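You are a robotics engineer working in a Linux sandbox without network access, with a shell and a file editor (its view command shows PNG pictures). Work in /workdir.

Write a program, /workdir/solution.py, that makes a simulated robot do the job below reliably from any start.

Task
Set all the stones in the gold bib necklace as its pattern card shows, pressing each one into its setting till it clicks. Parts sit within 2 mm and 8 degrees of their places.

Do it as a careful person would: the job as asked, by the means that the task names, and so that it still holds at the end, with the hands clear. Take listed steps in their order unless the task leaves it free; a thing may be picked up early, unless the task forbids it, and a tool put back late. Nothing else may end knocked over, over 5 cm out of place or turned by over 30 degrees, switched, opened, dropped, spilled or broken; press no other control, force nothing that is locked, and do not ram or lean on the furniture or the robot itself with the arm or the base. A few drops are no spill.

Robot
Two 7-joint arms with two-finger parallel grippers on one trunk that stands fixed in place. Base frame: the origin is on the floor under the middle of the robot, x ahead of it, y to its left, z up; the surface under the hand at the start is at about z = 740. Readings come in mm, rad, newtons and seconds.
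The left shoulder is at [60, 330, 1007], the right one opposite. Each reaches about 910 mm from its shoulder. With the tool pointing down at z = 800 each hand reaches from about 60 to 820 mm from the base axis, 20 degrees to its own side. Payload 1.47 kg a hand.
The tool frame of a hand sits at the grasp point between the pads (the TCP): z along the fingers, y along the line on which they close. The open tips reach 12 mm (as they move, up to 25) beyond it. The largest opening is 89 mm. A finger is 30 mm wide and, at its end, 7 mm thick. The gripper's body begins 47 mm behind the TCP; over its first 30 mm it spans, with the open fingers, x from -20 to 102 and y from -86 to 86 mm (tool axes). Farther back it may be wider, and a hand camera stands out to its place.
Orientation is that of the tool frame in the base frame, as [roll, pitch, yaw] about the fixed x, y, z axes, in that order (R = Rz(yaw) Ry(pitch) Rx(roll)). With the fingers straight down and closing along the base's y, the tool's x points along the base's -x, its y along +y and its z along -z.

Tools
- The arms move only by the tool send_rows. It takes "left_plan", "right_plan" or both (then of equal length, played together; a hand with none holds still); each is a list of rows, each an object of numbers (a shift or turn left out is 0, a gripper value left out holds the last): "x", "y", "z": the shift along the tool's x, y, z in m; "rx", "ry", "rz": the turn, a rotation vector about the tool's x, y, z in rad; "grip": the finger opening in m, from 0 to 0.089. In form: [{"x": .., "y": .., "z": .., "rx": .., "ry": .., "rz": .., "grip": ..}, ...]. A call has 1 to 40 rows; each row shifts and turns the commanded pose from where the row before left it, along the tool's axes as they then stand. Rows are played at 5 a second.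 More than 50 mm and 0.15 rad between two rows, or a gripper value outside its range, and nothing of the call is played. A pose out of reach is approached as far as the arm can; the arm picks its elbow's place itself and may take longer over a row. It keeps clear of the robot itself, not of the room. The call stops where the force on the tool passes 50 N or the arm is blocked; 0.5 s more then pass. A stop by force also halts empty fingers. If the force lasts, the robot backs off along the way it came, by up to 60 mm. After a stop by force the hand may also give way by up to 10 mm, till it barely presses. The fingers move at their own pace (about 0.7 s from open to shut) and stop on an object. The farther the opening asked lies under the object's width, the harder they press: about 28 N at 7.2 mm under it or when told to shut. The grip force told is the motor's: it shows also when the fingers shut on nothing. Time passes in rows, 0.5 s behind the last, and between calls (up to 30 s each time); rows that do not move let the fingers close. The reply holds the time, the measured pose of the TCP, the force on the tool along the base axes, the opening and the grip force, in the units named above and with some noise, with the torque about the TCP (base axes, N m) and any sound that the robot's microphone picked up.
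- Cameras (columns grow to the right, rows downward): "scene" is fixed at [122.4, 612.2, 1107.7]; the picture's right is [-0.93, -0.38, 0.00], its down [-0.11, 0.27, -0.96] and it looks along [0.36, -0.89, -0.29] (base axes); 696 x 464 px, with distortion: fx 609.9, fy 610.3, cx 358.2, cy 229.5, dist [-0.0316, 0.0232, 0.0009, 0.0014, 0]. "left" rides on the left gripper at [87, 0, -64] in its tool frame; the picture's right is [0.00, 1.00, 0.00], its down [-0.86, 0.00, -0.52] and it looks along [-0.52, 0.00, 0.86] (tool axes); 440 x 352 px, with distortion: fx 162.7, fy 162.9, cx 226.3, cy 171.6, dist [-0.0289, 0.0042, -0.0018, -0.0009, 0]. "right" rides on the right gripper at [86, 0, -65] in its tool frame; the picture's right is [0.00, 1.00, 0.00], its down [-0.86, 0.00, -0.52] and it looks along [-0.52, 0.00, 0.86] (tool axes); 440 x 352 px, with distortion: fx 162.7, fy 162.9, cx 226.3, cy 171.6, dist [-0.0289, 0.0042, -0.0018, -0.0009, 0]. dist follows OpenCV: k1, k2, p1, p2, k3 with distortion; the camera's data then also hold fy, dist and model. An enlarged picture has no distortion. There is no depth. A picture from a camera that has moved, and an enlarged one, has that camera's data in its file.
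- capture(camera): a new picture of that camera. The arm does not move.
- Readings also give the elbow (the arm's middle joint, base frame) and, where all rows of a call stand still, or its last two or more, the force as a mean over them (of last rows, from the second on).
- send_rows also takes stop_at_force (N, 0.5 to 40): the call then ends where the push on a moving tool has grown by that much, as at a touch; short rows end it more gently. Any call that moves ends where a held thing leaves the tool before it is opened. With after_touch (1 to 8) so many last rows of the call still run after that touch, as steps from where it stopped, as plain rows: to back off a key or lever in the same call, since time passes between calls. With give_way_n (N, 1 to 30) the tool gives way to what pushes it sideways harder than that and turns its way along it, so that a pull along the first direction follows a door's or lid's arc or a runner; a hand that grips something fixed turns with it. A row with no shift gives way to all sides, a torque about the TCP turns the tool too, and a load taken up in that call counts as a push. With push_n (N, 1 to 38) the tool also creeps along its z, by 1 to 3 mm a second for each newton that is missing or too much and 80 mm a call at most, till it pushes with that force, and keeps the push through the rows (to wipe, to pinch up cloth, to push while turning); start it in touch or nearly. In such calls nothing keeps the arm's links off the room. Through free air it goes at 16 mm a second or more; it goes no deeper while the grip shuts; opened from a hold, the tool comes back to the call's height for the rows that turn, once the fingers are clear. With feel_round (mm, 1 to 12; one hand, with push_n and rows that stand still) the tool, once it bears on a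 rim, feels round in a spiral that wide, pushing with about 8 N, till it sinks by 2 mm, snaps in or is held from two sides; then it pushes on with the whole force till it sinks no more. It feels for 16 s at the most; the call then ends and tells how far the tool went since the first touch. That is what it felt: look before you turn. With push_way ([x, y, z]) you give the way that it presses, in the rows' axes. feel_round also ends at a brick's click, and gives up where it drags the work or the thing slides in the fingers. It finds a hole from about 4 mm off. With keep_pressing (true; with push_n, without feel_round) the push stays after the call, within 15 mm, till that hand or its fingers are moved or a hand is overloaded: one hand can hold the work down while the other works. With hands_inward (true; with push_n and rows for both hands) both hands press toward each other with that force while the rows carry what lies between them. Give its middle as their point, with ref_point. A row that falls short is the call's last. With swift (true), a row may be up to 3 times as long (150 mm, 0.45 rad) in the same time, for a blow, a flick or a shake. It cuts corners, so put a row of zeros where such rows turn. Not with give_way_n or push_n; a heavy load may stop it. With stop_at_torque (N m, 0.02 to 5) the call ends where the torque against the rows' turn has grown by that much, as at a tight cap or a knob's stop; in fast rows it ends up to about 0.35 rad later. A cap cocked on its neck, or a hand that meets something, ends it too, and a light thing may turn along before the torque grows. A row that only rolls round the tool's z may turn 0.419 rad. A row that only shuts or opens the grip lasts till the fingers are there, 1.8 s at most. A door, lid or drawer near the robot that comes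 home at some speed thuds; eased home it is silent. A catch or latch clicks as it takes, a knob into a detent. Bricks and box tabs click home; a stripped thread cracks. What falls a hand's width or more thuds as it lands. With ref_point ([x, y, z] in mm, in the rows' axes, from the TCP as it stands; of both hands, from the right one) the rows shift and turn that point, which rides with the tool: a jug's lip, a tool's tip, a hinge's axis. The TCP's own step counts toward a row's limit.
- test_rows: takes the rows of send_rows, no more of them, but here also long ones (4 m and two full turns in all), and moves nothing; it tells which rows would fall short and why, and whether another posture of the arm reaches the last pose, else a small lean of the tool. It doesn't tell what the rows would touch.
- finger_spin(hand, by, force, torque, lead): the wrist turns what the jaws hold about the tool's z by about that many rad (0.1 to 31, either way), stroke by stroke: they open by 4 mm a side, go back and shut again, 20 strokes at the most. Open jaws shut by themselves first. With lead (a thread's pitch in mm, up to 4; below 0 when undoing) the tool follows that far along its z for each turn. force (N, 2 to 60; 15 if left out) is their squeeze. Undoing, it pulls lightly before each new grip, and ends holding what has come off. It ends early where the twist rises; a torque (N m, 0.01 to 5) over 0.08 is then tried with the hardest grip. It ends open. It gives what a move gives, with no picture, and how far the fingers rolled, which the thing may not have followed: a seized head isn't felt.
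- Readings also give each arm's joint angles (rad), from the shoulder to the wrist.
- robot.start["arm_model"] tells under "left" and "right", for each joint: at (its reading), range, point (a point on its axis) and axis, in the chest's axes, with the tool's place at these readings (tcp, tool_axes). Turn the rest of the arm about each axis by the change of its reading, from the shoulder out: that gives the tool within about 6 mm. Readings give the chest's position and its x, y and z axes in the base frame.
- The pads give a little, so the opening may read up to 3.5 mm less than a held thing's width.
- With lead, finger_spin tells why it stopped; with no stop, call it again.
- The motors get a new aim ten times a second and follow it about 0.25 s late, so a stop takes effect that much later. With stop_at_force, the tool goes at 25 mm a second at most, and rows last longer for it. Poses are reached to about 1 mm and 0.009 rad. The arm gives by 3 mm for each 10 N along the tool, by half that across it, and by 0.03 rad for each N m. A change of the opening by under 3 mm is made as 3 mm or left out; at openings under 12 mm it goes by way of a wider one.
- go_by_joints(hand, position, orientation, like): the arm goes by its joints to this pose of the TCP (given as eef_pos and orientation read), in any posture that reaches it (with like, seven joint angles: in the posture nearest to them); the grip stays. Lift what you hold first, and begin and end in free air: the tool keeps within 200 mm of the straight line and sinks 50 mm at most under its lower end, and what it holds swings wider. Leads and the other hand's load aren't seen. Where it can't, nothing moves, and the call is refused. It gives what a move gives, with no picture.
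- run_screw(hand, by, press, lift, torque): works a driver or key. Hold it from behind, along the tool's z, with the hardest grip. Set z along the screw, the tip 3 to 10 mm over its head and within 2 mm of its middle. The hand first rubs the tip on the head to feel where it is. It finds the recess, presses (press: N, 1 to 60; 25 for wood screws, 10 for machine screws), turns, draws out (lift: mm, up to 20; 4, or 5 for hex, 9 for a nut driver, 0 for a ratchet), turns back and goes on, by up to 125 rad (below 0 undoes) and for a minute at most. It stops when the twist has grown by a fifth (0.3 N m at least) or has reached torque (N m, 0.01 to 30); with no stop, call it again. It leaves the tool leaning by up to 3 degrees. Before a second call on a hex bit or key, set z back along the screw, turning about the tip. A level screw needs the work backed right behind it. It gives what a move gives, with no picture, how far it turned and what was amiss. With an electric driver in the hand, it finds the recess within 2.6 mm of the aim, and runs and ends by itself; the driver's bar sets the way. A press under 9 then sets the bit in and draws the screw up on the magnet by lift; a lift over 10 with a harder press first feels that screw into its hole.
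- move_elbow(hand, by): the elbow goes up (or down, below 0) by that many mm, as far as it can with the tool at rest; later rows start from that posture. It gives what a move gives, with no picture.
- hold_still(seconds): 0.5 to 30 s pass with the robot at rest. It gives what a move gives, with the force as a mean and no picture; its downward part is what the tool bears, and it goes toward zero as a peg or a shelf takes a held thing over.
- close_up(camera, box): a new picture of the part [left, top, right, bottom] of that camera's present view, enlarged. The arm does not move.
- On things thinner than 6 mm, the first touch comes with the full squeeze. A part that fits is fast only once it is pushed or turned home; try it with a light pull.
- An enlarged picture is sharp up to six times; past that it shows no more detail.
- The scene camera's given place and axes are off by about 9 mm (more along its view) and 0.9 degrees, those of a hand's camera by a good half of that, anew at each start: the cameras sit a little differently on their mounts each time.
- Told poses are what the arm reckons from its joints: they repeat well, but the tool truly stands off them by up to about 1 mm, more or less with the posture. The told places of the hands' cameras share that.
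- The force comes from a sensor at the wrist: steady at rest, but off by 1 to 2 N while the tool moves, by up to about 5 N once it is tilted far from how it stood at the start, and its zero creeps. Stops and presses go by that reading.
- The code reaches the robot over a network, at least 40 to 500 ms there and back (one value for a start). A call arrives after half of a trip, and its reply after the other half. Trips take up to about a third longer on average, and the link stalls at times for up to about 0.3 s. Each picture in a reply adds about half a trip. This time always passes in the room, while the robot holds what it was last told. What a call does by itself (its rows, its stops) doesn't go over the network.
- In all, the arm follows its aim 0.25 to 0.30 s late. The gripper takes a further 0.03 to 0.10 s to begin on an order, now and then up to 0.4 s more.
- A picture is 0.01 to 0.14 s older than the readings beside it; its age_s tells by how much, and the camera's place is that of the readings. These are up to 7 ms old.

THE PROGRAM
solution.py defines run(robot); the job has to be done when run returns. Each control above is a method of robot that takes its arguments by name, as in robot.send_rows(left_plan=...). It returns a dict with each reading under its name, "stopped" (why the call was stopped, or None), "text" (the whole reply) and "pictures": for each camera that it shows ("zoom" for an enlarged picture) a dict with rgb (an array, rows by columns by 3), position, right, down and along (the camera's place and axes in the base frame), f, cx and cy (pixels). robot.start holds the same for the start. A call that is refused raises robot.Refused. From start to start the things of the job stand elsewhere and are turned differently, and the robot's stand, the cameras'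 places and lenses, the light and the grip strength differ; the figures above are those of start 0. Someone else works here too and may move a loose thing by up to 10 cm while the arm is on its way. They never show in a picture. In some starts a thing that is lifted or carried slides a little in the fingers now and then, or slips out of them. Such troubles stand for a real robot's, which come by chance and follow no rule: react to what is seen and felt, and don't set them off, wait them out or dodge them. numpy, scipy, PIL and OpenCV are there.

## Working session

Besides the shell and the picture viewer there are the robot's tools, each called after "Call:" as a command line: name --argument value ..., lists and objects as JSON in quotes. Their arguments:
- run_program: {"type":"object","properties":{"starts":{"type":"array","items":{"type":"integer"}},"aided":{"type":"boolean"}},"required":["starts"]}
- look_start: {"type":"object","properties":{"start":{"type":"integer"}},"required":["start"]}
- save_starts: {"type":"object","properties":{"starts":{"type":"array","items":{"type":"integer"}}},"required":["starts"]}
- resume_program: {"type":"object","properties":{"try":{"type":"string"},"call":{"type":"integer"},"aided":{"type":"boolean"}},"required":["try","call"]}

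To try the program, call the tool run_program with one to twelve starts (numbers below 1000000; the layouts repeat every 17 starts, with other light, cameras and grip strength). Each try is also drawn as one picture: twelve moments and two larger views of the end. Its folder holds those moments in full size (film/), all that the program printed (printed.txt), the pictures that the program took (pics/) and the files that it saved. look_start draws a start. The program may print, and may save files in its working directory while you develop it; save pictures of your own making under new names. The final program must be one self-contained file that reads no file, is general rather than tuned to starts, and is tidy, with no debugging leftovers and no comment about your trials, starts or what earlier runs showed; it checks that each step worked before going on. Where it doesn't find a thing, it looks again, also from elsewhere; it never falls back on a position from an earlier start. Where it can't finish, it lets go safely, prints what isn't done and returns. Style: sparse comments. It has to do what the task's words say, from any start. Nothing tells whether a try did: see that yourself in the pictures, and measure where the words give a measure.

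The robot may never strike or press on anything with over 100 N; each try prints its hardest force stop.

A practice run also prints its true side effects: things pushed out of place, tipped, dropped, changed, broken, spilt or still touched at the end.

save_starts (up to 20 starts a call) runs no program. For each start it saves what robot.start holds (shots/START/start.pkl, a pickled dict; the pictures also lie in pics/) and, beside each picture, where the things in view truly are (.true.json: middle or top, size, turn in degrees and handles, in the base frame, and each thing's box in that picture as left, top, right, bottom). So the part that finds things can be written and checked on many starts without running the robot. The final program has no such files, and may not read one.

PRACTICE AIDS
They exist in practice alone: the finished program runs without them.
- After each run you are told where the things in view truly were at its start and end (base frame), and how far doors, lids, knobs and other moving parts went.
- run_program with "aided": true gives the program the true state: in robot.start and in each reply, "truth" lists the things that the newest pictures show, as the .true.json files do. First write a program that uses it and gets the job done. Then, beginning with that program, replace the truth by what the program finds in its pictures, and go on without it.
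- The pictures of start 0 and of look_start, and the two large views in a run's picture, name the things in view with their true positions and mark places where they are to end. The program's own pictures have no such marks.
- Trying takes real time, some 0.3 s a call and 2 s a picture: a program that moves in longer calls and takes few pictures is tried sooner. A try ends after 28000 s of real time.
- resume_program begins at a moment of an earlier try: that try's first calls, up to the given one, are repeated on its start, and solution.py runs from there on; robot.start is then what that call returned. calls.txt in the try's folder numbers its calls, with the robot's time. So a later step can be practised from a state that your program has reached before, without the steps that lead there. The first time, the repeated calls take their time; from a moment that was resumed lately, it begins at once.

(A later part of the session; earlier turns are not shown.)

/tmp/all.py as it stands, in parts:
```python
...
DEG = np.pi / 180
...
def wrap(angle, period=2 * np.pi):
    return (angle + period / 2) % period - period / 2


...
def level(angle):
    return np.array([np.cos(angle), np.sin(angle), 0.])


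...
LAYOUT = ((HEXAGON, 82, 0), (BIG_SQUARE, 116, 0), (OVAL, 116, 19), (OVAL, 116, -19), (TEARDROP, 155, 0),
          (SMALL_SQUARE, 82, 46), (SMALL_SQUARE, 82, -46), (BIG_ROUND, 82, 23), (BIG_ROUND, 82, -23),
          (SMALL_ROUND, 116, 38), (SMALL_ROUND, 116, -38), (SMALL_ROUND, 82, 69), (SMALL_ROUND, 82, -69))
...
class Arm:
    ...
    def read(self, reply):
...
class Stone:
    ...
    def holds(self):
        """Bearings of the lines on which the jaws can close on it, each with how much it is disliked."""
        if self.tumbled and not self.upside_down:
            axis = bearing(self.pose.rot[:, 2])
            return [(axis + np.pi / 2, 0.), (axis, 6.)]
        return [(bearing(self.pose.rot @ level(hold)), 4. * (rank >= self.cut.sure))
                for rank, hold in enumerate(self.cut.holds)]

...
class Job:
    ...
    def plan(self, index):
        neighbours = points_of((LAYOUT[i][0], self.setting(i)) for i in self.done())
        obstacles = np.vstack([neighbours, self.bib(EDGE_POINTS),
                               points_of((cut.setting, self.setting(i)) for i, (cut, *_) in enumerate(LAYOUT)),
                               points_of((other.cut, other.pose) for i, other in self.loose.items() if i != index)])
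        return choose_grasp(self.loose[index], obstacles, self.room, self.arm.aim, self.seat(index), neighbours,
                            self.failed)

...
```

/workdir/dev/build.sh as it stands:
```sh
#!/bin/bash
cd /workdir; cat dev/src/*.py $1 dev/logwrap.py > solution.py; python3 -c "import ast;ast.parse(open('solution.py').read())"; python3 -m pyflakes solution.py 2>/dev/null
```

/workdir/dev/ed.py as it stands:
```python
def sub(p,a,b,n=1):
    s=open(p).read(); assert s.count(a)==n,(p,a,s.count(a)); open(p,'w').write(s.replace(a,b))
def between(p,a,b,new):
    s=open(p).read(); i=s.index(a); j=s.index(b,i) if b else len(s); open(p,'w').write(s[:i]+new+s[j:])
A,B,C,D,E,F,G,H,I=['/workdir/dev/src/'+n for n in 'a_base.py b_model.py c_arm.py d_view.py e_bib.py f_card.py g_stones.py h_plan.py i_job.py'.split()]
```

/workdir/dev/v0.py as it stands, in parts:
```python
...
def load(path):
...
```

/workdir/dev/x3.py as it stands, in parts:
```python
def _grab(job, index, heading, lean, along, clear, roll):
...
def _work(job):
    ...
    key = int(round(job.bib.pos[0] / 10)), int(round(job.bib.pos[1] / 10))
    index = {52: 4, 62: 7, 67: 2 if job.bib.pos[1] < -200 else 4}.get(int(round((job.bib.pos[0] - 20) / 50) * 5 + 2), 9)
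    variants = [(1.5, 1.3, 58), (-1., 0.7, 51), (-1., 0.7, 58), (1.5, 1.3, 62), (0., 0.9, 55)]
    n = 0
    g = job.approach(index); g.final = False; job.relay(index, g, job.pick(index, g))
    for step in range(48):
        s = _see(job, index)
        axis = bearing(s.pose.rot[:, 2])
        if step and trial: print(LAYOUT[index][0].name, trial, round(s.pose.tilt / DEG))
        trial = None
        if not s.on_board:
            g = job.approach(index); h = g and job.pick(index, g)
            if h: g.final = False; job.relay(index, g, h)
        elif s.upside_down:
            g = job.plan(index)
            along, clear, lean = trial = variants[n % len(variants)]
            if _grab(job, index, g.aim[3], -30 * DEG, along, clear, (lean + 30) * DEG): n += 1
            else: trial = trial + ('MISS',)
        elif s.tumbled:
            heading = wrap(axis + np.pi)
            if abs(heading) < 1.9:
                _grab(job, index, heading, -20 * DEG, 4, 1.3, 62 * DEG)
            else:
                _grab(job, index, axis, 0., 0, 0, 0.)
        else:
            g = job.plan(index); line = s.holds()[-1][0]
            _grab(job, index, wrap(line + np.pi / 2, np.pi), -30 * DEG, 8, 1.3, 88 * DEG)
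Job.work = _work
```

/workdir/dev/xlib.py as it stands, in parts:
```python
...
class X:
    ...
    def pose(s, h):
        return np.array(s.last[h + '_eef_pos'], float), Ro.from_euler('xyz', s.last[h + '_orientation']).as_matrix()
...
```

Call:
run_program --starts '[34,37,128,61,120]'

```text
start 34: the program ran to its end; ended at 1663 s after 692 calls; force stops 1, the hardest at 50 N; side effects: none; picture: runs/016_start34/film.png
truly, at the start (base frame, mm): teardrop stone middle [418.0, -363.0, 750.0], turned -98.0 degrees; square stone middle [405.0, -5.0, 750.0], turned -88.0 degrees; hexagon stone middle [361.0, -405.0, 750.0], turned -98.0 degrees; oval stone middle [303.0, 41.0, 750.0], turned -88.0 degrees; oval stone middle [460.0, -420.0, 750.0], turned -98.0 degrees; round stone middle [355.0, -7.0, 750.0], turned -88.0 degrees; round stone middle [517.0, -378.0, 750.0], turned -98.0 degrees; round stone middle [368.0, -356.0, 750.0], turned -98.0 degrees; round stone middle [453.0, 47.0, 750.0], turned -88.0 degrees; square stone middle [403.0, 45.0, 750.0], turned -88.0 degrees; square stone middle [411.0, -413.0, 750.0], turned -98.0 degrees; round stone middle [467.0, -370.0, 750.0], turned -98.0 degrees; round stone middle [305.0, -9.0, 750.0], turned -88.0 degrees; yarn peg middle [450.0, 135.0, 801.0], turned -90.0 degrees; yarn peg middle [498.0, 135.0, 801.0], turned -90.0 degrees; yarn peg middle [402.0, 135.0, 801.0], turned -90.0 degrees
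truly, at the end (base frame, mm): teardrop stone middle [488.0, -176.0, 766.0], turned -128.0 degrees; square stone middle [405.0, -4.0, 750.0], turned -88.0 degrees; hexagon stone middle [361.0, -405.0, 750.0], turned -98.0 degrees; oval stone middle [303.0, 42.0, 750.0], turned -88.0 degrees; oval stone middle [460.0, -420.0, 750.0], turned -98.0 degrees; round stone middle [355.0, -6.0, 750.0], turned -88.0 degrees; round stone middle [517.0, -378.0, 750.0], turned -98.0 degrees; round stone middle [369.0, -356.0, 750.0], turned -98.0 degrees; round stone middle [453.0, 48.0, 750.0], turned -88.0 degrees; square stone middle [403.0, 46.0, 750.0], turned -88.0 degrees; square stone middle [411.0, -413.0, 750.0], turned -98.0 degrees; round stone middle [468.0, -371.0, 750.0], turned -98.0 degrees; round stone middle [305.0, -8.0, 750.0], turned -88.0 degrees; bib necklace middle [468.0, -173.0, 763.0], turned -91.0 degrees; stone tray middle [379.0, 20.0, 744.0], turned -88.0 degrees; stone tray middle [439.0, -392.0, 744.0], turned -98.0 degrees
teardrop (1.5, 1.3, 58) 180
teardrop (-1.0, 0.7, 51) 91
teardrop (-1.0, 0.7, 58) 180
teardrop (1.5, 1.3, 62) 179
teardrop (0.0, 0.9, 55) 91
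teardrop (1.5, 1.3, 58) 179
teardrop (-1.0, 0.7, 51, 'MISS') 179
teardrop (-1.0, 0.7, 51, 'MISS') 0
teardrop (-1.0, 0.7, 51) 180
teardrop (-1.0, 0.7, 58, 'MISS') 179
teardrop (-1.0, 0.7, 58) 180
teardrop (1.5, 1.3, 62, 'MISS') 179
teardrop (1.5, 1.3, 62) 177
teardrop (0.0, 0.9, 55) 180
teardrop (1.5, 1.3, 58) 0
teardrop (-1.0, 0.7, 51) 180
teardrop (-1.0, 0.7, 58) 179
teardrop (1.5, 1.3, 62) 179
teardrop (0.0, 0.9, 55) 180
teardrop (1.5, 1.3, 58) 0
teardrop (-1.0, 0.7, 51) 180
teardrop (-1.0, 0.7, 58) 178
teardrop (1.5, 1.3, 62) 179
teardrop (0.0, 0.9, 55) 91
teardrop (1.5, 1.3, 58) 179
teardrop (-1.0, 0.7, 51) 179
teardrop (-1.0, 0.7, 58) 179
teardrop (1.5, 1.3, 62) 180
teardrop (0.0, 0.9, 55) 91
teardrop (1.5, 1.3, 58) 180
teardrop (-1.0, 0.7, 51) 94
teardrop (-1.0, 0.7, 58) 179
teardrop (1.5, 1.3, 62) 179
teardrop (0.0, 0.9, 55) 109
teardrop (1.5, 1.3, 58, 'MISS') 179
teardrop (1.5, 1.3, 58) 91
Not set: the hexagon stone at [-82.   0.] on the bib
Not set: the big square stone at [-116.    0.] on the bib
Not set: the oval stone at [-110.   38.] on the bib
Not set: the oval stone at [-110.  -38.] on the bib
Not set: the teardrop stone at [-155.    0.] on the bib
Not set: the small square stone at [-57.  59.] on the bib
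Not set: the small square stone at [-57. -59.] on the bib
Not set: the big round stone at [-75.  32.] on the bib
Not set: the big round stone at [-75. -32.] on the bib
Not set: the small round stone at [-91.  71.] on the bib
Not set: the small round stone at [-91. -71.] on the bib
Not set: the small round stone at [-29.  77.] on the bib
Not set: the small round stone at [-29. -77.] on the bib
calls 693 clock 1662.8 elbow y -337.2 -152.3 cpu 490

start 37: the program ran to its end; ended at 1424 s after 643 calls; force stops 0; side effects: none; picture: runs/016_start37/film.png
truly, at the start (base frame, mm): teardrop stone middle [511.0, -434.0, 750.0], turned -92.0 degrees; square stone middle [524.0, -100.0, 750.0], turned -84.0 degrees; hexagon stone middle [460.0, -482.0, 750.0], turned -92.0 degrees; oval stone middle [420.0, -60.0, 750.0], turned -84.0 degrees; oval stone middle [559.0, -486.0, 750.0], turned -92.0 degrees; round stone middle [474.0, -105.0, 750.0], turned -84.0 degrees; round stone middle [611.0, -438.0, 750.0], turned -92.0 degrees; round stone middle [462.0, -432.0, 750.0], turned -92.0 degrees; round stone middle [569.0, -45.0, 750.0], turned -84.0 degrees; square stone middle [519.0, -50.0, 750.0], turned -84.0 degrees; square stone middle [510.0, -484.0, 750.0], turned -92.0 degrees; round stone middle [561.0, -436.0, 750.0], turned -92.0 degrees; round stone middle [425.0, -110.0, 750.0], turned -84.0 degrees; yarn peg middle [502.0, 35.0, 801.0], turned -90.0 degrees; yarn peg middle [550.0, 35.0, 801.0], turned -90.0 degrees; winding handle middle [454.0, 35.0, 778.0], turned -90.0 degrees
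truly, at the end (base frame, mm): teardrop stone middle [511.0, -434.0, 750.0], turned -92.0 degrees; square stone middle [524.0, -100.0, 750.0], turned -84.0 degrees; hexagon stone middle [460.0, -482.0, 750.0], turned -92.0 degrees; oval stone middle [420.0, -60.0, 750.0], turned -84.0 degrees; oval stone middle [559.0, -486.0, 750.0], turned -92.0 degrees; round stone middle [597.0, -259.0, 770.0], turned 171.0 degrees; round stone middle [611.0, -438.0, 750.0], turned -92.0 degrees; round stone middle [462.0, -432.0, 750.0], turned -92.0 degrees; round stone middle [569.0, -45.0, 750.0], turned -84.0 degrees; square stone middle [519.0, -50.0, 750.0], turned -84.0 degrees; square stone middle [510.0, -484.0, 750.0], turned -92.0 degrees; round stone middle [561.0, -436.0, 750.0], turned -92.0 degrees; round stone middle [425.0, -110.0, 750.0], turned -84.0 degrees; bib necklace middle [566.0, -275.0, 763.0], turned -90.0 degrees; stone tray middle [535.0, -460.0, 744.0], turned -92.0 degrees; stone tray middle [497.0, -77.0, 744.0], turned -84.0 degrees
big round (1.5, 1.3, 58) 179
big round (-1.0, 0.7, 51) 91
big round (-1.0, 0.7, 58) 91
big round (1.5, 1.3, 62) 91
big round (0.0, 0.9, 55) 91
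big round (1.5, 1.3, 58) 180
big round (-1.0, 0.7, 51) 91
big round (-1.0, 0.7, 58) 91
big round (1.5, 1.3, 62) 91
big round (0.0, 0.9, 55) 92
big round (1.5, 1.3, 58) 180
big round (-1.0, 0.7, 51) 92
big round (-1.0, 0.7, 58) 91
big round (1.5, 1.3, 62) 91
big round (0.0, 0.9, 55) 92
big round (1.5, 1.3, 58) 91
big round (-1.0, 0.7, 51) 91
big round (-1.0, 0.7, 58) 91
big round (1.5, 1.3, 62) 91
big round (0.0, 0.9, 55) 91
big round (1.5, 1.3, 58) 180
big round (-1.0, 0.7, 51) 92
big round (-1.0, 0.7, 58) 92
big round (1.5, 1.3, 62) 91
big round (0.0, 0.9, 55) 92
Not set: the hexagon stone at [-82.   0.] on the bib
Not set: the big square stone at [-116.    0.] on the bib
Not set: the oval stone at [-110.   38.] on the bib
Not set: the oval stone at [-110.  -38.] on the bib
Not set: the teardrop stone at [-155.    0.] on the bib
Not set: the small square stone at [-57.  59.] on the bib
Not set: the small square stone at [-57. -59.] on the bib
Not set: the big round stone at [-75.  32.] on the bib
Not set: the big round stone at [-75. -32.] on the bib
Not set: the small round stone at [-91.  71.] on the bib
Not set: the small round stone at [-91. -71.] on the bib
Not set: the small round stone at [-29.  77.] on the bib
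Not set: the small round stone at [-29. -77.] on the bib
calls 644 clock 1424.1 elbow y -368.1 -173.9 cpu 220

start 128: the program ran to its end; ended at 1200 s after 489 calls; force stops 3, the hardest at 50 N; side effects: none; picture: runs/016_start128/film.png
truly, at the start (base frame, mm): teardrop stone middle [548.0, -406.0, 750.0], turned -87.0 degrees; square stone middle [587.0, -65.0, 750.0], turned -91.0 degrees; hexagon stone middle [501.0, -459.0, 750.0], turned -87.0 degrees; oval stone middle [488.0, -13.0, 750.0], turned -91.0 degrees; oval stone middle [601.0, -453.0, 750.0], turned -87.0 degrees; round stone middle [537.0, -64.0, 750.0], turned -91.0 degrees; round stone middle [648.0, -400.0, 750.0], turned -87.0 degrees; round stone middle [498.0, -409.0, 750.0], turned -87.0 degrees; round stone middle [638.0, -15.0, 750.0], turned -91.0 degrees; square stone middle [588.0, -15.0, 750.0], turned -91.0 degrees; square stone middle [551.0, -456.0, 750.0], turned -87.0 degrees; round stone middle [598.0, -403.0, 750.0], turned -87.0 degrees; round stone middle [487.0, -63.0, 750.0], turned -91.0 degrees; yarn peg middle [552.0, 85.0, 801.0], turned -90.0 degrees; yarn peg middle [600.0, 85.0, 801.0], turned -90.0 degrees; winding handle middle [504.0, 85.0, 778.0], turned -90.0 degrees
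truly, at the end (base frame, mm): teardrop stone middle [548.0, -406.0, 750.0], turned -87.0 degrees; square stone middle [587.0, -65.0, 750.0], turned -91.0 degrees; hexagon stone middle [501.0, -459.0, 750.0], turned -87.0 degrees; oval stone middle [488.0, -13.0, 750.0], turned -91.0 degrees; oval stone middle [639.0, -281.0, 766.0], turned 54.0 degrees; round stone middle [537.0, -64.0, 750.0], turned -91.0 degrees; round stone middle [648.0, -401.0, 750.0], turned -87.0 degrees; round stone middle [498.0, -409.0, 750.0], turned -87.0 degrees; round stone middle [638.0, -15.0, 750.0], turned -91.0 degrees; square stone middle [588.0, -15.0, 750.0], turned -91.0 degrees; square stone middle [551.0, -456.0, 750.0], turned -87.0 degrees; round stone middle [598.0, -403.0, 750.0], turned -87.0 degrees; round stone middle [487.0, -63.0, 750.0], turned -91.0 degrees; bib necklace middle [613.0, -227.0, 763.0], turned -96.0 degrees; stone tray middle [563.0, -39.0, 744.0], turned -91.0 degrees; stone tray middle [575.0, -430.0, 744.0], turned -87.0 degrees
oval (1.5, 1.3, 58, 'MISS') 179
oval (1.5, 1.3, 58, 'MISS') 179
oval (1.5, 1.3, 58, 'MISS') 178
oval (1.5, 1.3, 58, 'MISS') 179
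oval (1.5, 1.3, 58, 'MISS') 179
oval (1.5, 1.3, 58, 'MISS') 179
oval (1.5, 1.3, 58, 'MISS') 179
oval (1.5, 1.3, 58, 'MISS') 178
oval (1.5, 1.3, 58, 'MISS') 179
oval (1.5, 1.3, 58, 'MISS') 179
oval (1.5, 1.3, 58, 'MISS') 178
oval (1.5, 1.3, 58, 'MISS') 179
oval (1.5, 1.3, 58, 'MISS') 179
oval (1.5, 1.3, 58, 'MISS') 178
oval (1.5, 1.3, 58, 'MISS') 177
oval (1.5, 1.3, 58, 'MISS') 179
oval (1.5, 1.3, 58, 'MISS') 179
oval (1.5, 1.3, 58, 'MISS') 179
oval (1.5, 1.3, 58, 'MISS') 179
oval (1.5, 1.3, 58, 'MISS') 179
oval (1.5, 1.3, 58, 'MISS') 179
oval (1.5, 1.3, 58, 'MISS') 179
oval (1.5, 1.3, 58, 'MISS') 179
oval (1.5, 1.3, 58, 'MISS') 179
oval (1.5, 1.3, 58, 'MISS') 179
oval (1.5, 1.3, 58, 'MISS') 179
oval (1.5, 1.3, 58, 'MISS') 179
oval (1.5, 1.3, 58, 'MISS') 179
oval (1.5, 1.3, 58, 'MISS') 179
oval (1.5, 1.3, 58, 'MISS') 179
oval (1.5, 1.3, 58, 'MISS') 179
oval (1.5, 1.3, 58, 'MISS') 179
oval (1.5, 1.3, 58, 'MISS') 179
oval (1.5, 1.3, 58, 'MISS') 178
oval (1.5, 1.3, 58, 'MISS') 179
oval (1.5, 1.3, 58, 'MISS') 179
oval (1.5, 1.3, 58, 'MISS') 179
oval (1.5, 1.3, 58, 'MISS') 179
oval (1.5, 1.3, 58, 'MISS') 179
oval (1.5, 1.3, 58, 'MISS') 179
oval (1.5, 1.3, 58, 'MISS') 178
oval (1.5, 1.3, 58, 'MISS') 179
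oval (1.5, 1.3, 58, 'MISS') 179
oval (1.5, 1.3, 58, 'MISS') 179
oval (1.5, 1.3, 58, 'MISS') 178
Not set: the hexagon stone at [-82.   0.] on the bib
Not set: the big square stone at [-116.    0.] on the bib
Not set: the oval stone at [-110.   38.] on the bib
Not set: the oval stone at [-110.  -38.] on the bib
Not set: the teardrop stone at [-155.    0.] on the bib
Not set: the small square stone at [-57.  59.] on the bib
Not set: the small square stone at [-57. -59.] on the bib
Not set: the big round stone at [-75.  32.] on the bib
Not set: the big round stone at [-75. -32.] on the bib
Not set: the small round stone at [-91.  71.] on the bib
Not set: the small round stone at [-91. -71.] on the bib
Not set: the small round stone at [-29.  77.] on the bib
Not set: the small round stone at [-29. -77.] on the bib
calls 490 clock 1199.4 elbow y -348.1 -159.9 cpu 363

start 61: the program ran to its end; ended at 1513 s after 787 calls; force stops 1, the hardest at 50 N; side effects: none; picture: runs/016_start61/film.png
truly, at the start (base frame, mm): teardrop stone middle [493.0, -374.0, 750.0], turned -86.0 degrees; square stone middle [579.0, -8.0, 750.0], turned -95.0 degrees; hexagon stone middle [448.0, -428.0, 750.0], turned -86.0 degrees; oval stone middle [484.0, 50.0, 750.0], turned -95.0 degrees; oval stone middle [547.0, -420.0, 750.0], turned -86.0 degrees; round stone middle [530.0, -4.0, 750.0], turned -95.0 degrees; round stone middle [593.0, -366.0, 750.0], turned -86.0 degrees; round stone middle [444.0, -378.0, 750.0], turned -86.0 degrees; round stone middle [633.0, 38.0, 750.0], turned -95.0 degrees; square stone middle [583.0, 42.0, 750.0], turned -95.0 degrees; square stone middle [497.0, -424.0, 750.0], turned -86.0 degrees; round stone middle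 [543.0, -370.0, 750.0], turned -86.0 degrees; round stone middle [480.0, 0.0, 750.0], turned -95.0 degrees; yarn peg middle [552.0, 135.0, 801.0], turned -90.0 degrees; winding handle middle [504.0, 135.0, 778.0], turned -90.0 degrees; yarn peg middle [600.0, 135.0, 801.0], turned -90.0 degrees
truly, at the end (base frame, mm): teardrop stone middle [639.0, -154.0, 766.0], turned -180.0 degrees; square stone middle [579.0, -8.0, 750.0], turned -95.0 degrees; hexagon stone middle [448.0, -428.0, 750.0], turned -86.0 degrees; oval stone middle [484.0, 50.0, 750.0], turned -95.0 degrees; oval stone middle [547.0, -420.0, 750.0], turned -86.0 degrees; round stone middle [530.0, -4.0, 750.0], turned -95.0 degrees; round stone middle [593.0, -366.0, 750.0], turned -86.0 degrees; round stone middle [444.0, -378.0, 750.0], turned -86.0 degrees; round stone middle [633.0, 38.0, 750.0], turned -95.0 degrees; square stone middle [583.0, 42.0, 750.0], turned -95.0 degrees; square stone middle [497.0, -424.0, 750.0], turned -86.0 degrees; round stone middle [543.0, -370.0, 750.0], turned -86.0 degrees; round stone middle [480.0, 0.0, 750.0], turned -95.0 degrees; bib necklace middle [619.0, -174.0, 763.0], turned -92.0 degrees; stone tray middle [557.0, 19.0, 744.0], turned -95.0 degrees; stone tray middle [520.0, -397.0, 744.0], turned -86.0 degrees
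teardrop (1.5, 1.3, 58) 180
teardrop (-1.0, 0.7, 51, 'MISS') 179
teardrop (-1.0, 0.7, 51) 179
teardrop (-1.0, 0.7, 58) 179
teardrop (1.5, 1.3, 62, 'MISS') 179
teardrop (1.5, 1.3, 62) 179
teardrop (0.0, 0.9, 55) 179
teardrop (1.5, 1.3, 58, 'MISS') 180
teardrop (1.5, 1.3, 58) 180
teardrop (-1.0, 0.7, 51) 179
teardrop (-1.0, 0.7, 58) 180
teardrop (1.5, 1.3, 62) 91
teardrop (0.0, 0.9, 55) 92
teardrop (1.5, 1.3, 58) 180
teardrop (-1.0, 0.7, 51) 179
teardrop (-1.0, 0.7, 58) 179
teardrop (1.5, 1.3, 62, 'MISS') 180
teardrop (1.5, 1.3, 62) 0
Not set: the hexagon stone at [-82.   0.] on the bib
Not set: the big square stone at [-116.    0.] on the bib
Not set: the oval stone at [-110.   38.] on the bib
Not set: the oval stone at [-110.  -38.] on the bib
Not set: the teardrop stone at [-155.    0.] on the bib
Not set: the small square stone at [-57.  59.] on the bib
Not set: the small square stone at [-57. -59.] on the bib
Not set: the big round stone at [-75.  32.] on the bib
Not set: the big round stone at [-75. -32.] on the bib
Not set: the small round stone at [-91.  71.] on the bib
Not set: the small round stone at [-91. -71.] on the bib
Not set: the small round stone at [-29.  77.] on the bib
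Not set: the small round stone at [-29. -77.] on the bib
calls 786 clock 1513.1 elbow y -341.9 -152.1 cpu 456

start 120: the program ran to its end; ended at 1497 s after 651 calls; force stops 0; side effects: none; picture: runs/016_start120/film.png
truly, at the start (base frame, mm): teardrop stone middle [561.0, -339.0, 750.0], turned -92.0 degrees; square stone middle [659.0, -16.0, 750.0], turned -90.0 degrees; hexagon stone middle [510.0, -387.0, 750.0], turned -92.0 degrees; oval stone middle [559.0, 34.0, 750.0], turned -90.0 degrees; oval stone middle [610.0, -390.0, 750.0], turned -92.0 degrees; round stone middle [609.0, -16.0, 750.0], turned -90.0 degrees; round stone middle [661.0, -342.0, 750.0], turned -92.0 degrees; round stone middle [511.0, -337.0, 750.0], turned -92.0 degrees; round stone middle [709.0, 34.0, 750.0], turned -90.0 degrees; square stone middle [659.0, 34.0, 750.0], turned -90.0 degrees; square stone middle [560.0, -389.0, 750.0], turned -92.0 degrees; round stone middle [611.0, -340.0, 750.0], turned -92.0 degrees; round stone middle [559.0, -16.0, 750.0], turned -90.0 degrees; winding handle middle [554.0, 135.0, 778.0], turned -90.0 degrees; yarn peg middle [602.0, 135.0, 801.0], turned -90.0 degrees; yarn peg middle [650.0, 135.0, 801.0], turned -90.0 degrees
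truly, at the end (base frame, mm): teardrop stone middle [562.0, -339.0, 750.0], turned -92.0 degrees; square stone middle [659.0, -15.0, 750.0], turned -90.0 degrees; hexagon stone middle [511.0, -388.0, 750.0], turned -92.0 degrees; oval stone middle [559.0, 35.0, 750.0], turned -90.0 degrees; oval stone middle [610.0, -390.0, 750.0], turned -92.0 degrees; round stone middle [609.0, -15.0, 750.0], turned -90.0 degrees; round stone middle [662.0, -342.0, 750.0], turned -92.0 degrees; round stone middle [691.0, -174.0, 766.0], turned -92.0 degrees; round stone middle [773.0, -182.0, 768.0], turned -154.0 degrees; square stone middle [659.0, 35.0, 750.0], turned -90.0 degrees; square stone middle [560.0, -389.0, 750.0], turned -92.0 degrees; round stone middle [612.0, -340.0, 750.0], turned -92.0 degrees; round stone middle [559.0, -15.0, 750.0], turned -90.0 degrees; bib necklace middle [666.0, -175.0, 763.0], turned -90.0 degrees; stone tray middle [634.0, 10.0, 744.0], turned -90.0 degrees; stone tray middle [586.0, -365.0, 744.0], turned -92.0 degrees
small round (1.5, 1.3, 58) 178
small round (-1.0, 0.7, 51) 178
small round (-1.0, 0.7, 58) 113
small round (1.5, 1.3, 62) 178
small round (0.0, 0.9, 55) 178
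small round (1.5, 1.3, 58) 178
small round (-1.0, 0.7, 51) 91
small round (-1.0, 0.7, 58) 92
small round (1.5, 1.3, 62) 92
small round (0.0, 0.9, 55) 178
small round (1.5, 1.3, 58) 178
small round (-1.0, 0.7, 51) 178
small round (-1.0, 0.7, 58) 91
small round (1.5, 1.3, 62) 91
small round (0.0, 0.9, 55) 178
small round (1.5, 1.3, 58) 178
small round (-1.0, 0.7, 51) 178
small round (-1.0, 0.7, 58) 91
small round (1.5, 1.3, 62) 178
small round (0.0, 0.9, 55) 178
small round (1.5, 1.3, 58) 92
small round (-1.0, 0.7, 51) 179
small round (-1.0, 0.7, 58) 178
small round (1.5, 1.3, 62) 92
small round (0.0, 0.9, 55) 178
small round (1.5, 1.3, 58) 178
small round (-1.0, 0.7, 51) 178
small round (-1.0, 0.7, 58) 92
small round (1.5, 1.3, 62) 178
small round (0.0, 0.9, 55) 178
small round (1.5, 1.3, 58) 91
small round (-1.0, 0.7, 51) 0
Not set: the hexagon stone at [-82.   0.] on the bib
Not set: the big square stone at [-116.    0.] on the bib
Not set: the oval stone at [-110.   38.] on the bib
Not set: the oval stone at [-110.  -38.] on the bib
Not set: the teardrop stone at [-155.    0.] on the bib
Not set: the small square stone at [-57.  59.] on the bib
Not set: the small square stone at [-57. -59.] on the bib
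Not set: the big round stone at [-75.  32.] on the bib
Not set: the big round stone at [-75. -32.] on the bib
Not set: the small round stone at [-91.  71.] on the bib
Not set: the small round stone at [-91. -71.] on the bib
Not set: the small round stone at [-29.  77.] on the bib
Not set: the small round stone at [-29. -77.] on the bib
calls 652 clock 1497.3 elbow y -358.0 -161.0 cpu 211
```

```bash
cd /workdir; python3 - <<'EOF'
exec(open('dev/ed.py').read())
p='dev/x3.py'
between(p,"    key = ","    n = 0",'''    index = 2 if job.bib.pos[1] < -200 else 4
    variants = [(-0.5, 0.9, 58), (2., 1.1, 58), (-0.5, 0.9, 62), (2., 1.1, 62)] if index == 2 else [(2., 1.1, 58), (5., 1.3, 58), (2., 1.1, 62), (5., 1.3, 62), (2., 1.1, 60)]
    res = {}
''')
sub(p,"print(LAYOUT[index][0].name, trial, round(s.pose.tilt / DEG))","res.setdefault(trial, []).append(round(s.pose.tilt / DEG))")
between(p,"            g = job.plan(index)\n            along","        elif s.tumbled",'''            line = s.holds()[0][0]; heading = wrap(line + np.pi / 2, np.pi)
            if abs(heading) > 1.2 and abs(wrap(heading + np.pi)) < 1.9 and n % 2: heading = wrap(heading + np.pi)
            along, clear, lean = trial = variants[n % len(variants)]; n += 1
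            if index == 4: trial += ('tipdown' if s.pose.rot[:, 0] @ level(heading) < 0 else 'rounddown',)
            if not _grab(job, index, heading, -30 * DEG, along, clear, (lean + 30) * DEG): trial += ('MISS',)
''')
sub(p,"Job.work = _work","    for k in sorted(res, key=str): print(LAYOUT[index][0].name, k, res[k])\n    job.todo = []\nJob.work = _work")
sub(p,"line = s.holds()[-1][0]","line = s.holds()[0][0]")
EOF
dev/build.sh dev/x3.py
```

```text
(no output)
```

Call:
run_program --starts '[34,37,128,61,144]'

```text
start 34: the program ran to its end; ended at 1879 s after 846 calls; force stops 2, the hardest at 50 N; side effects: none; picture: runs/017_start34/film.png
truly, at the start (base frame, mm): teardrop stone middle [418.0, -363.0, 750.0], turned -98.0 degrees; square stone middle [405.0, -5.0, 750.0], turned -88.0 degrees; hexagon stone middle [361.0, -405.0, 750.0], turned -98.0 degrees; oval stone middle [303.0, 41.0, 750.0], turned -88.0 degrees; oval stone middle [460.0, -420.0, 750.0], turned -98.0 degrees; round stone middle [355.0, -7.0, 750.0], turned -88.0 degrees; round stone middle [517.0, -378.0, 750.0], turned -98.0 degrees; round stone middle [368.0, -356.0, 750.0], turned -98.0 degrees; round stone middle [453.0, 47.0, 750.0], turned -88.0 degrees; square stone middle [403.0, 45.0, 750.0], turned -88.0 degrees; square stone middle [411.0, -413.0, 750.0], turned -98.0 degrees; round stone middle [467.0, -370.0, 750.0], turned -98.0 degrees; round stone middle [305.0, -9.0, 750.0], turned -88.0 degrees; yarn peg middle [450.0, 135.0, 801.0], turned -90.0 degrees; yarn peg middle [498.0, 135.0, 801.0], turned -90.0 degrees; yarn peg middle [402.0, 135.0, 801.0], turned -90.0 degrees
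truly, at the end (base frame, mm): teardrop stone middle [554.0, -163.0, 768.0], turned -1.0 degrees; square stone middle [405.0, -5.0, 750.0], turned -88.0 degrees; hexagon stone middle [361.0, -405.0, 750.0], turned -98.0 degrees; oval stone middle [303.0, 41.0, 750.0], turned -88.0 degrees; oval stone middle [460.0, -420.0, 750.0], turned -98.0 degrees; round stone middle [355.0, -7.0, 750.0], turned -88.0 degrees; round stone middle [517.0, -378.0, 750.0], turned -98.0 degrees; round stone middle [368.0, -356.0, 750.0], turned -98.0 degrees; round stone middle [453.0, 47.0, 750.0], turned -88.0 degrees; square stone middle [403.0, 45.0, 750.0], turned -88.0 degrees; square stone middle [411.0, -413.0, 750.0], turned -98.0 degrees; round stone middle [467.0, -371.0, 750.0], turned -98.0 degrees; round stone middle [305.0, -9.0, 750.0], turned -88.0 degrees; bib necklace middle [469.0, -175.0, 763.0], turned -91.0 degrees; stone tray middle [379.0, 19.0, 744.0], turned -88.0 degrees; stone tray middle [439.0, -392.0, 744.0], turned -98.0 degrees
teardrop (2.0, 1.1, 58, 'rounddown') [179, 178]
teardrop (2.0, 1.1, 58, 'rounddown', 'MISS') [179, 179]
teardrop (2.0, 1.1, 58, 'tipdown') [91, 91]
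teardrop (2.0, 1.1, 60, 'rounddown') [179, 179]
teardrop (2.0, 1.1, 60, 'tipdown') [92, 179, 176, 91]
teardrop (2.0, 1.1, 62, 'rounddown') [91, 110, 179]
teardrop (2.0, 1.1, 62, 'rounddown', 'MISS') [179]
teardrop (2.0, 1.1, 62, 'tipdown') [91, 147]
teardrop (5.0, 1.3, 58, 'rounddown') [179]
teardrop (5.0, 1.3, 58, 'rounddown', 'MISS') [179]
teardrop (5.0, 1.3, 58, 'tipdown') [0, 92, 179, 179]
teardrop (5.0, 1.3, 62, 'rounddown') [91]
teardrop (5.0, 1.3, 62, 'rounddown', 'MISS') [91]
teardrop (5.0, 1.3, 62, 'tipdown') [179, 179, 148, 179]
All stones are set.
calls 847 clock 1878.9 elbow y -337.8 -154.9 cpu 651

start 37: the program ran to its end; ended at 1493 s after 656 calls; force stops 0; side effects: none; picture: runs/017_start37/film.png
truly, at the start (base frame, mm): teardrop stone middle [511.0, -434.0, 750.0], turned -92.0 degrees; square stone middle [524.0, -100.0, 750.0], turned -84.0 degrees; hexagon stone middle [460.0, -482.0, 750.0], turned -92.0 degrees; oval stone middle [420.0, -60.0, 750.0], turned -84.0 degrees; oval stone middle [559.0, -486.0, 750.0], turned -92.0 degrees; round stone middle [474.0, -105.0, 750.0], turned -84.0 degrees; round stone middle [611.0, -438.0, 750.0], turned -92.0 degrees; round stone middle [462.0, -432.0, 750.0], turned -92.0 degrees; round stone middle [569.0, -45.0, 750.0], turned -84.0 degrees; square stone middle [519.0, -50.0, 750.0], turned -84.0 degrees; square stone middle [510.0, -484.0, 750.0], turned -92.0 degrees; round stone middle [561.0, -436.0, 750.0], turned -92.0 degrees; round stone middle [425.0, -110.0, 750.0], turned -84.0 degrees; yarn peg middle [502.0, 35.0, 801.0], turned -90.0 degrees; yarn peg middle [550.0, 35.0, 801.0], turned -90.0 degrees; winding handle middle [454.0, 35.0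, 778.0], turned -90.0 degrees
truly, at the end (base frame, mm): teardrop stone middle [512.0, -434.0, 750.0], turned -92.0 degrees; square stone middle [524.0, -100.0, 750.0], turned -84.0 degrees; hexagon stone middle [460.0, -482.0, 750.0], turned -92.0 degrees; oval stone middle [621.0, -116.0, 746.0], turned 107.0 degrees; oval stone middle [589.0, -242.0, 766.0], turned -105.0 degrees; round stone middle [475.0, -105.0, 750.0], turned -84.0 degrees; round stone middle [612.0, -438.0, 750.0], turned -92.0 degrees; round stone middle [462.0, -432.0, 750.0], turned -92.0 degrees; round stone middle [569.0, -45.0, 750.0], turned -84.0 degrees; square stone middle [519.0, -50.0, 750.0], turned -84.0 degrees; square stone middle [510.0, -484.0, 750.0], turned -92.0 degrees; round stone middle [562.0, -436.0, 750.0], turned -92.0 degrees; round stone middle [425.0, -110.0, 750.0], turned -84.0 degrees; bib necklace middle [568.0, -273.0, 763.0], turned -90.0 degrees; stone tray middle [536.0, -460.0, 744.0], turned -92.0 degrees; stone tray middle [497.0, -77.0, 744.0], turned -84.0 degrees
oval (-0.5, 0.9, 58) [92, 92, 89, 179, 90, 88, 91]
oval (-0.5, 0.9, 58, 'MISS') [0]
oval (-0.5, 0.9, 62) [95, 92, 0, 90, 92]
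oval (-0.5, 0.9, 62, 'MISS') [179, 170, 170]
oval (2.0, 1.1, 58) [179, 177, 179, 179, 179, 179, 179, 178]
oval (2.0, 1.1, 62) [178, 179, 178, 180, 178, 179, 178]
All stones are set.
calls 657 clock 1493.4 elbow y -374.1 -147.0 cpu 288

start 128: the program ran to its end; ended at 1655 s after 883 calls; force stops 0; side effects: none; picture: runs/017_start128/film.png
truly, at the start (base frame, mm): teardrop stone middle [548.0, -406.0, 750.0], turned -87.0 degrees; square stone middle [587.0, -65.0, 750.0], turned -91.0 degrees; hexagon stone middle [501.0, -459.0, 750.0], turned -87.0 degrees; oval stone middle [488.0, -13.0, 750.0], turned -91.0 degrees; oval stone middle [601.0, -453.0, 750.0], turned -87.0 degrees; round stone middle [537.0, -64.0, 750.0], turned -91.0 degrees; round stone middle [648.0, -400.0, 750.0], turned -87.0 degrees; round stone middle [498.0, -409.0, 750.0], turned -87.0 degrees; round stone middle [638.0, -15.0, 750.0], turned -91.0 degrees; square stone middle [588.0, -15.0, 750.0], turned -91.0 degrees; square stone middle [551.0, -456.0, 750.0], turned -87.0 degrees; round stone middle [598.0, -403.0, 750.0], turned -87.0 degrees; round stone middle [487.0, -63.0, 750.0], turned -91.0 degrees; yarn peg middle [552.0, 85.0, 801.0], turned -90.0 degrees; yarn peg middle [600.0, 85.0, 801.0], turned -90.0 degrees; winding handle middle [504.0, 85.0, 778.0], turned -90.0 degrees
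truly, at the end (base frame, mm): teardrop stone middle [549.0, -407.0, 750.0], turned -87.0 degrees; square stone middle [587.0, -65.0, 750.0], turned -91.0 degrees; hexagon stone middle [502.0, -459.0, 750.0], turned -87.0 degrees; oval stone middle [488.0, -13.0, 750.0], turned -91.0 degrees; oval stone middle [645.0, -177.0, 766.0], turned 124.0 degrees; round stone middle [537.0, -64.0, 750.0], turned -91.0 degrees; round stone middle [649.0, -401.0, 750.0], turned -87.0 degrees; round stone middle [499.0, -409.0, 750.0], turned -87.0 degrees; round stone middle [638.0, -15.0, 750.0], turned -91.0 degrees; square stone middle [588.0, -15.0, 750.0], turned -91.0 degrees; square stone middle [552.0, -456.0, 750.0], turned -87.0 degrees; round stone middle [599.0, -404.0, 750.0], turned -87.0 degrees; round stone middle [487.0, -63.0, 750.0], turned -91.0 degrees; bib necklace middle [616.0, -224.0, 763.0], turned -90.0 degrees; stone tray middle [563.0, -39.0, 744.0], turned -91.0 degrees; stone tray middle [575.0, -430.0, 744.0], turned -87.0 degrees
oval (-0.5, 0.9, 58) [92, 91, 178]
oval (-0.5, 0.9, 58, 'MISS') [177, 177, 177, 178, 178, 177, 177, 177]
oval (-0.5, 0.9, 62) [92, 91]
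oval (-0.5, 0.9, 62, 'MISS') [177, 178, 178, 177, 178, 178, 177, 177]
oval (2.0, 1.1, 58) [178, 169]
oval (2.0, 1.1, 58, 'MISS') [177, 177, 177, 177, 177, 178, 177, 177, 177]
oval (2.0, 1.1, 62) [179, 178]
oval (2.0, 1.1, 62, 'MISS') [177, 178, 177, 177, 177, 178, 177, 178]
All stones are set.
calls 868 clock 1655.1 elbow y -348.1 -134.0 cpu 294

start 61: the program ran to its end; ended at 1097 s after 629 calls; force stops 0; side effects: none; picture: runs/017_start61/film.png
truly, at the start (base frame, mm): teardrop stone middle [493.0, -374.0, 750.0], turned -86.0 degrees; square stone middle [579.0, -8.0, 750.0], turned -95.0 degrees; hexagon stone middle [448.0, -428.0, 750.0], turned -86.0 degrees; oval stone middle [484.0, 50.0, 750.0], turned -95.0 degrees; oval stone middle [547.0, -420.0, 750.0], turned -86.0 degrees; round stone middle [530.0, -4.0, 750.0], turned -95.0 degrees; round stone middle [593.0, -366.0, 750.0], turned -86.0 degrees; round stone middle [444.0, -378.0, 750.0], turned -86.0 degrees; round stone middle [633.0, 38.0, 750.0], turned -95.0 degrees; square stone middle [583.0, 42.0, 750.0], turned -95.0 degrees; square stone middle [497.0, -424.0, 750.0], turned -86.0 degrees; round stone middle [543.0, -370.0, 750.0], turned -86.0 degrees; round stone middle [480.0, 0.0, 750.0], turned -95.0 degrees; yarn peg middle [552.0, 135.0, 801.0], turned -90.0 degrees; winding handle middle [504.0, 135.0, 778.0], turned -90.0 degrees; yarn peg middle [600.0, 135.0, 801.0], turned -90.0 degrees
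truly, at the end (base frame, mm): teardrop stone middle [645.0, -132.0, 766.0], turned -81.0 degrees; square stone middle [579.0, -8.0, 750.0], turned -95.0 degrees; hexagon stone middle [448.0, -428.0, 750.0], turned -86.0 degrees; oval stone middle [484.0, 50.0, 750.0], turned -95.0 degrees; oval stone middle [547.0, -420.0, 750.0], turned -86.0 degrees; round stone middle [530.0, -4.0, 750.0], turned -95.0 degrees; round stone middle [593.0, -366.0, 750.0], turned -86.0 degrees; round stone middle [444.0, -378.0, 750.0], turned -86.0 degrees; round stone middle [633.0, 38.0, 750.0], turned -95.0 degrees; square stone middle [583.0, 42.0, 750.0], turned -95.0 degrees; square stone middle [497.0, -424.0, 750.0], turned -86.0 degrees; round stone middle [543.0, -370.0, 750.0], turned -86.0 degrees; round stone middle [480.0, 0.0, 750.0], turned -95.0 degrees; bib necklace middle [617.0, -176.0, 763.0], turned -91.0 degrees; stone tray middle [557.0, 19.0, 744.0], turned -95.0 degrees; stone tray middle [520.0, -397.0, 744.0], turned -86.0 degrees
teardrop (2.0, 1.1, 58, 'tipdown') [92]
teardrop (2.0, 1.1, 58, 'tipdown', 'MISS') [179, 180, 180, 180, 180, 180, 180]
teardrop (2.0, 1.1, 60, 'tipdown', 'MISS') [180, 180, 180, 180, 180, 180, 180]
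teardrop (2.0, 1.1, 62, 'tipdown') [92]
teardrop (2.0, 1.1, 62, 'tipdown', 'MISS') [180, 180, 180, 180, 180, 180, 180]
teardrop (5.0, 1.3, 58, 'tipdown') [93]
teardrop (5.0, 1.3, 58, 'tipdown', 'MISS') [180, 180, 180, 180, 180, 180, 180]
teardrop (5.0, 1.3, 62, 'tipdown') [179]
teardrop (5.0, 1.3, 62, 'tipdown', 'MISS') [180, 180, 180, 180, 180, 180, 180]
All stones are set.
calls 629 clock 1096.6 elbow y -331.0 -142.1 cpu 401

start 144: the program ran to its end; ended at 80 s after 39 calls; force stops 0; side effects: none; picture: runs/017_start144/film.png
truly, at the start (base frame, mm): teardrop stone middle [489.0, -344.0, 750.0], turned -101.0 degrees; square stone middle [539.0, -11.0, 750.0], turned -89.0 degrees; hexagon stone middle [431.0, -384.0, 750.0], turned -101.0 degrees; oval stone middle [439.0, 38.0, 750.0], turned -89.0 degrees; oval stone middle [529.0, -403.0, 750.0], turned -101.0 degrees; round stone middle [489.0, -12.0, 750.0], turned -89.0 degrees; round stone middle [587.0, -363.0, 750.0], turned -101.0 degrees; round stone middle [440.0, -335.0, 750.0], turned -101.0 degrees; round stone middle [589.0, 39.0, 750.0], turned -89.0 degrees; square stone middle [539.0, 39.0, 750.0], turned -89.0 degrees; square stone middle [480.0, -393.0, 750.0], turned -101.0 degrees; round stone middle [538.0, -354.0, 750.0], turned -101.0 degrees; round stone middle [439.0, -12.0, 750.0], turned -89.0 degrees; yarn peg middle [502.0, 135.0, 801.0], turned -90.0 degrees; winding handle middle [454.0, 135.0, 778.0], turned -90.0 degrees; yarn peg middle [550.0, 135.0, 801.0], turned -90.0 degrees
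truly, at the end (base frame, mm): teardrop stone middle [505.0, -370.0, 750.0], turned -102.0 degrees; square stone middle [539.0, -11.0, 750.0], turned -89.0 degrees; hexagon stone middle [431.0, -384.0, 750.0], turned -101.0 degrees; oval stone middle [439.0, 38.0, 750.0], turned -89.0 degrees; oval stone middle [529.0, -403.0, 750.0], turned -101.0 degrees; round stone middle [489.0, -12.0, 750.0], turned -89.0 degrees; round stone middle [587.0, -363.0, 750.0], turned -101.0 degrees; round stone middle [440.0, -335.0, 750.0], turned -101.0 degrees; round stone middle [589.0, 39.0, 750.0], turned -89.0 degrees; square stone middle [539.0, 39.0, 750.0], turned -89.0 degrees; square stone middle [480.0, -393.0, 750.0], turned -101.0 degrees; round stone middle [538.0, -354.0, 750.0], turned -101.0 degrees; round stone middle [439.0, -12.0, 750.0], turned -89.0 degrees; stone tray middle [509.0, -373.0, 744.0], turned -101.0 degrees; bib necklace middle [566.0, -175.0, 763.0], turned -90.0 degrees; stone tray middle [514.0, 14.0, 744.0], turned -89.0 degrees
Traceback (most recent call last):
  File "solution.py", line 1526, in run
    _run(r)
    ~~~~^^^
  File "solution.py", line 1430, in run
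    job.work()
    ~~~~~~~~^^
  File "solution.py", line 1471, in _work
    g = job.approach(index); g.final = False; job.relay(index, g, job.pick(index, g))
                             ^^^^^^^
AttributeError: 'NoneType' object has no attribute 'final' and no __dict__ for setting new attributes

calls 40 clock 79.2 elbow y -333.9 -216.1 cpu 31
```

```bash
cd /workdir; for s in 128 61 34 37; do echo "== $s"; python3 - $s <<'EOF'
import pickle,sys,numpy as np
N=pickle.load(open(f'runs/017_start{sys.argv[1]}/notes.pkl','rb')); k=0
for n in N:
    a=n['a']
    if a[0]=='calibrated': O=a[1]
    if a[0]=='close': last=a
    if a[0]=='picked' and (not a[7] or a[3]>4.5) and k<7:
        k+=1; print(n['call'],(last[3]-[*O[:2],0]).round(),'tilt',round(last[5]),'hl',a[1].round(),'dz',a[2].round(1),'dw',round(a[3],1),a[7])
EOF
done
```

```text
== 128
253 [-25.  47. 760.] tilt 178 hl [ 36. -30.] dz [-5.8 -4.6 20.2] dw 8.3 False
272 [-25.  46. 760.] tilt 178 hl [ 35. -30.] dz [-6.  -0.9 23.9] dw 8.4 False
290 [-25.  47. 760.] tilt 178 hl [ 35. -30.] dz [-4.4 -2.3 23.9] dw 8.4 False
309 [-25.  47. 760.] tilt 178 hl [ 35. -30.] dz [-6.9 -1.6 20.3] dw 8.4 False
329 [-25.  46. 760.] tilt 178 hl [ 35. -30.] dz [-6.3 -1.5 18.4] dw 7.6 False
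347 [-26.  47. 760.] tilt 178 hl [ 35. -30.] dz [-4.7 -0.  24.6] dw 7.7 False
365 [-25.  47. 760.] tilt 178 hl [ 35. -30.] dz [-5.1 -2.8 18.5] dw 7.6 False
== 61
57 [-32.   0. 760.] tilt 0 hl [  5. -30.] dz [-4.6  0.9 20.9] dw 7.7 False
75 [-32.   1. 760.] tilt 0 hl [  5. -30.] dz [-4.  -0.8 21.4] dw 7.7 False
93 [-32.   1. 760.] tilt 0 hl [  5. -30.] dz [-3.2 -0.9 20.5] dw 7.7 False
110 [-32.   0. 760.] tilt 0 hl [  5. -30.] dz [-4.7 -1.1 18.1] dw 7.7 False
265 [-25.  42. 760.] tilt 180 hl [ 10. -30.] dz [-9.2 -5.2 25.9] dw 8.4 False
274 [-25.  42. 760.] tilt 179 hl [  9. -30.] dz [-8.3 -0.6 27.2] dw 7.7 False
285 [-26.  42. 760.] tilt 180 hl [  9. -30.] dz [-6.6 -0.9 26.2] dw 7.7 False
== 34
145 [-33.  37. 760.] tilt 179 hl [ 98. -30.] dz [-0.5  0.9  5.3] dw -13.6 False
436 [-88. -92. 767.] tilt 0 hl [ 59. -20.] dz [-0.2 -0.   0. ] dw -14.1 False
459 [ -3. -71. 767.] tilt 0 hl [ 17. -30.] dz [1.3 0.9 2.4] dw -15.3 False
562 [-23.  45. 759.] tilt 143 hl [ 30. -20.] dz [ 0.1 -0.7  6.6] dw 7.4 False
597 [-25.  44. 760.] tilt 179 hl [ 70. -30.] dz [0.3 1.1 2. ] dw -14.9 False
615 [-34.  22. 760.] tilt 179 hl [ 78. -30.] dz [0.3 0.1 6.7] dw 8.3 False
== 37
106 [-26.  36. 760.] tilt 177 hl [ 88. -30.] dz [ 0.2 -0.2  3.4] dw -14.8 False
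177 [-17.  46. 760.] tilt 90 hl [ 42. -20.] dz [-0.3  0.1  5.2] dw 7.6 False
211 [-31.  46. 760.] tilt 177 hl [ 57. -30.] dz [0.4 0.5 3.5] dw -14.8 False
330 [-24.  45. 760.] tilt 177 hl [ 86. -30.] dz [0.4 1.8 5.6] dw -16.1 False
490 [-29.  37. 760.] tilt 177 hl [ 87. -30.] dz [0.5 2.3 5.7] dw -15.1 False
```

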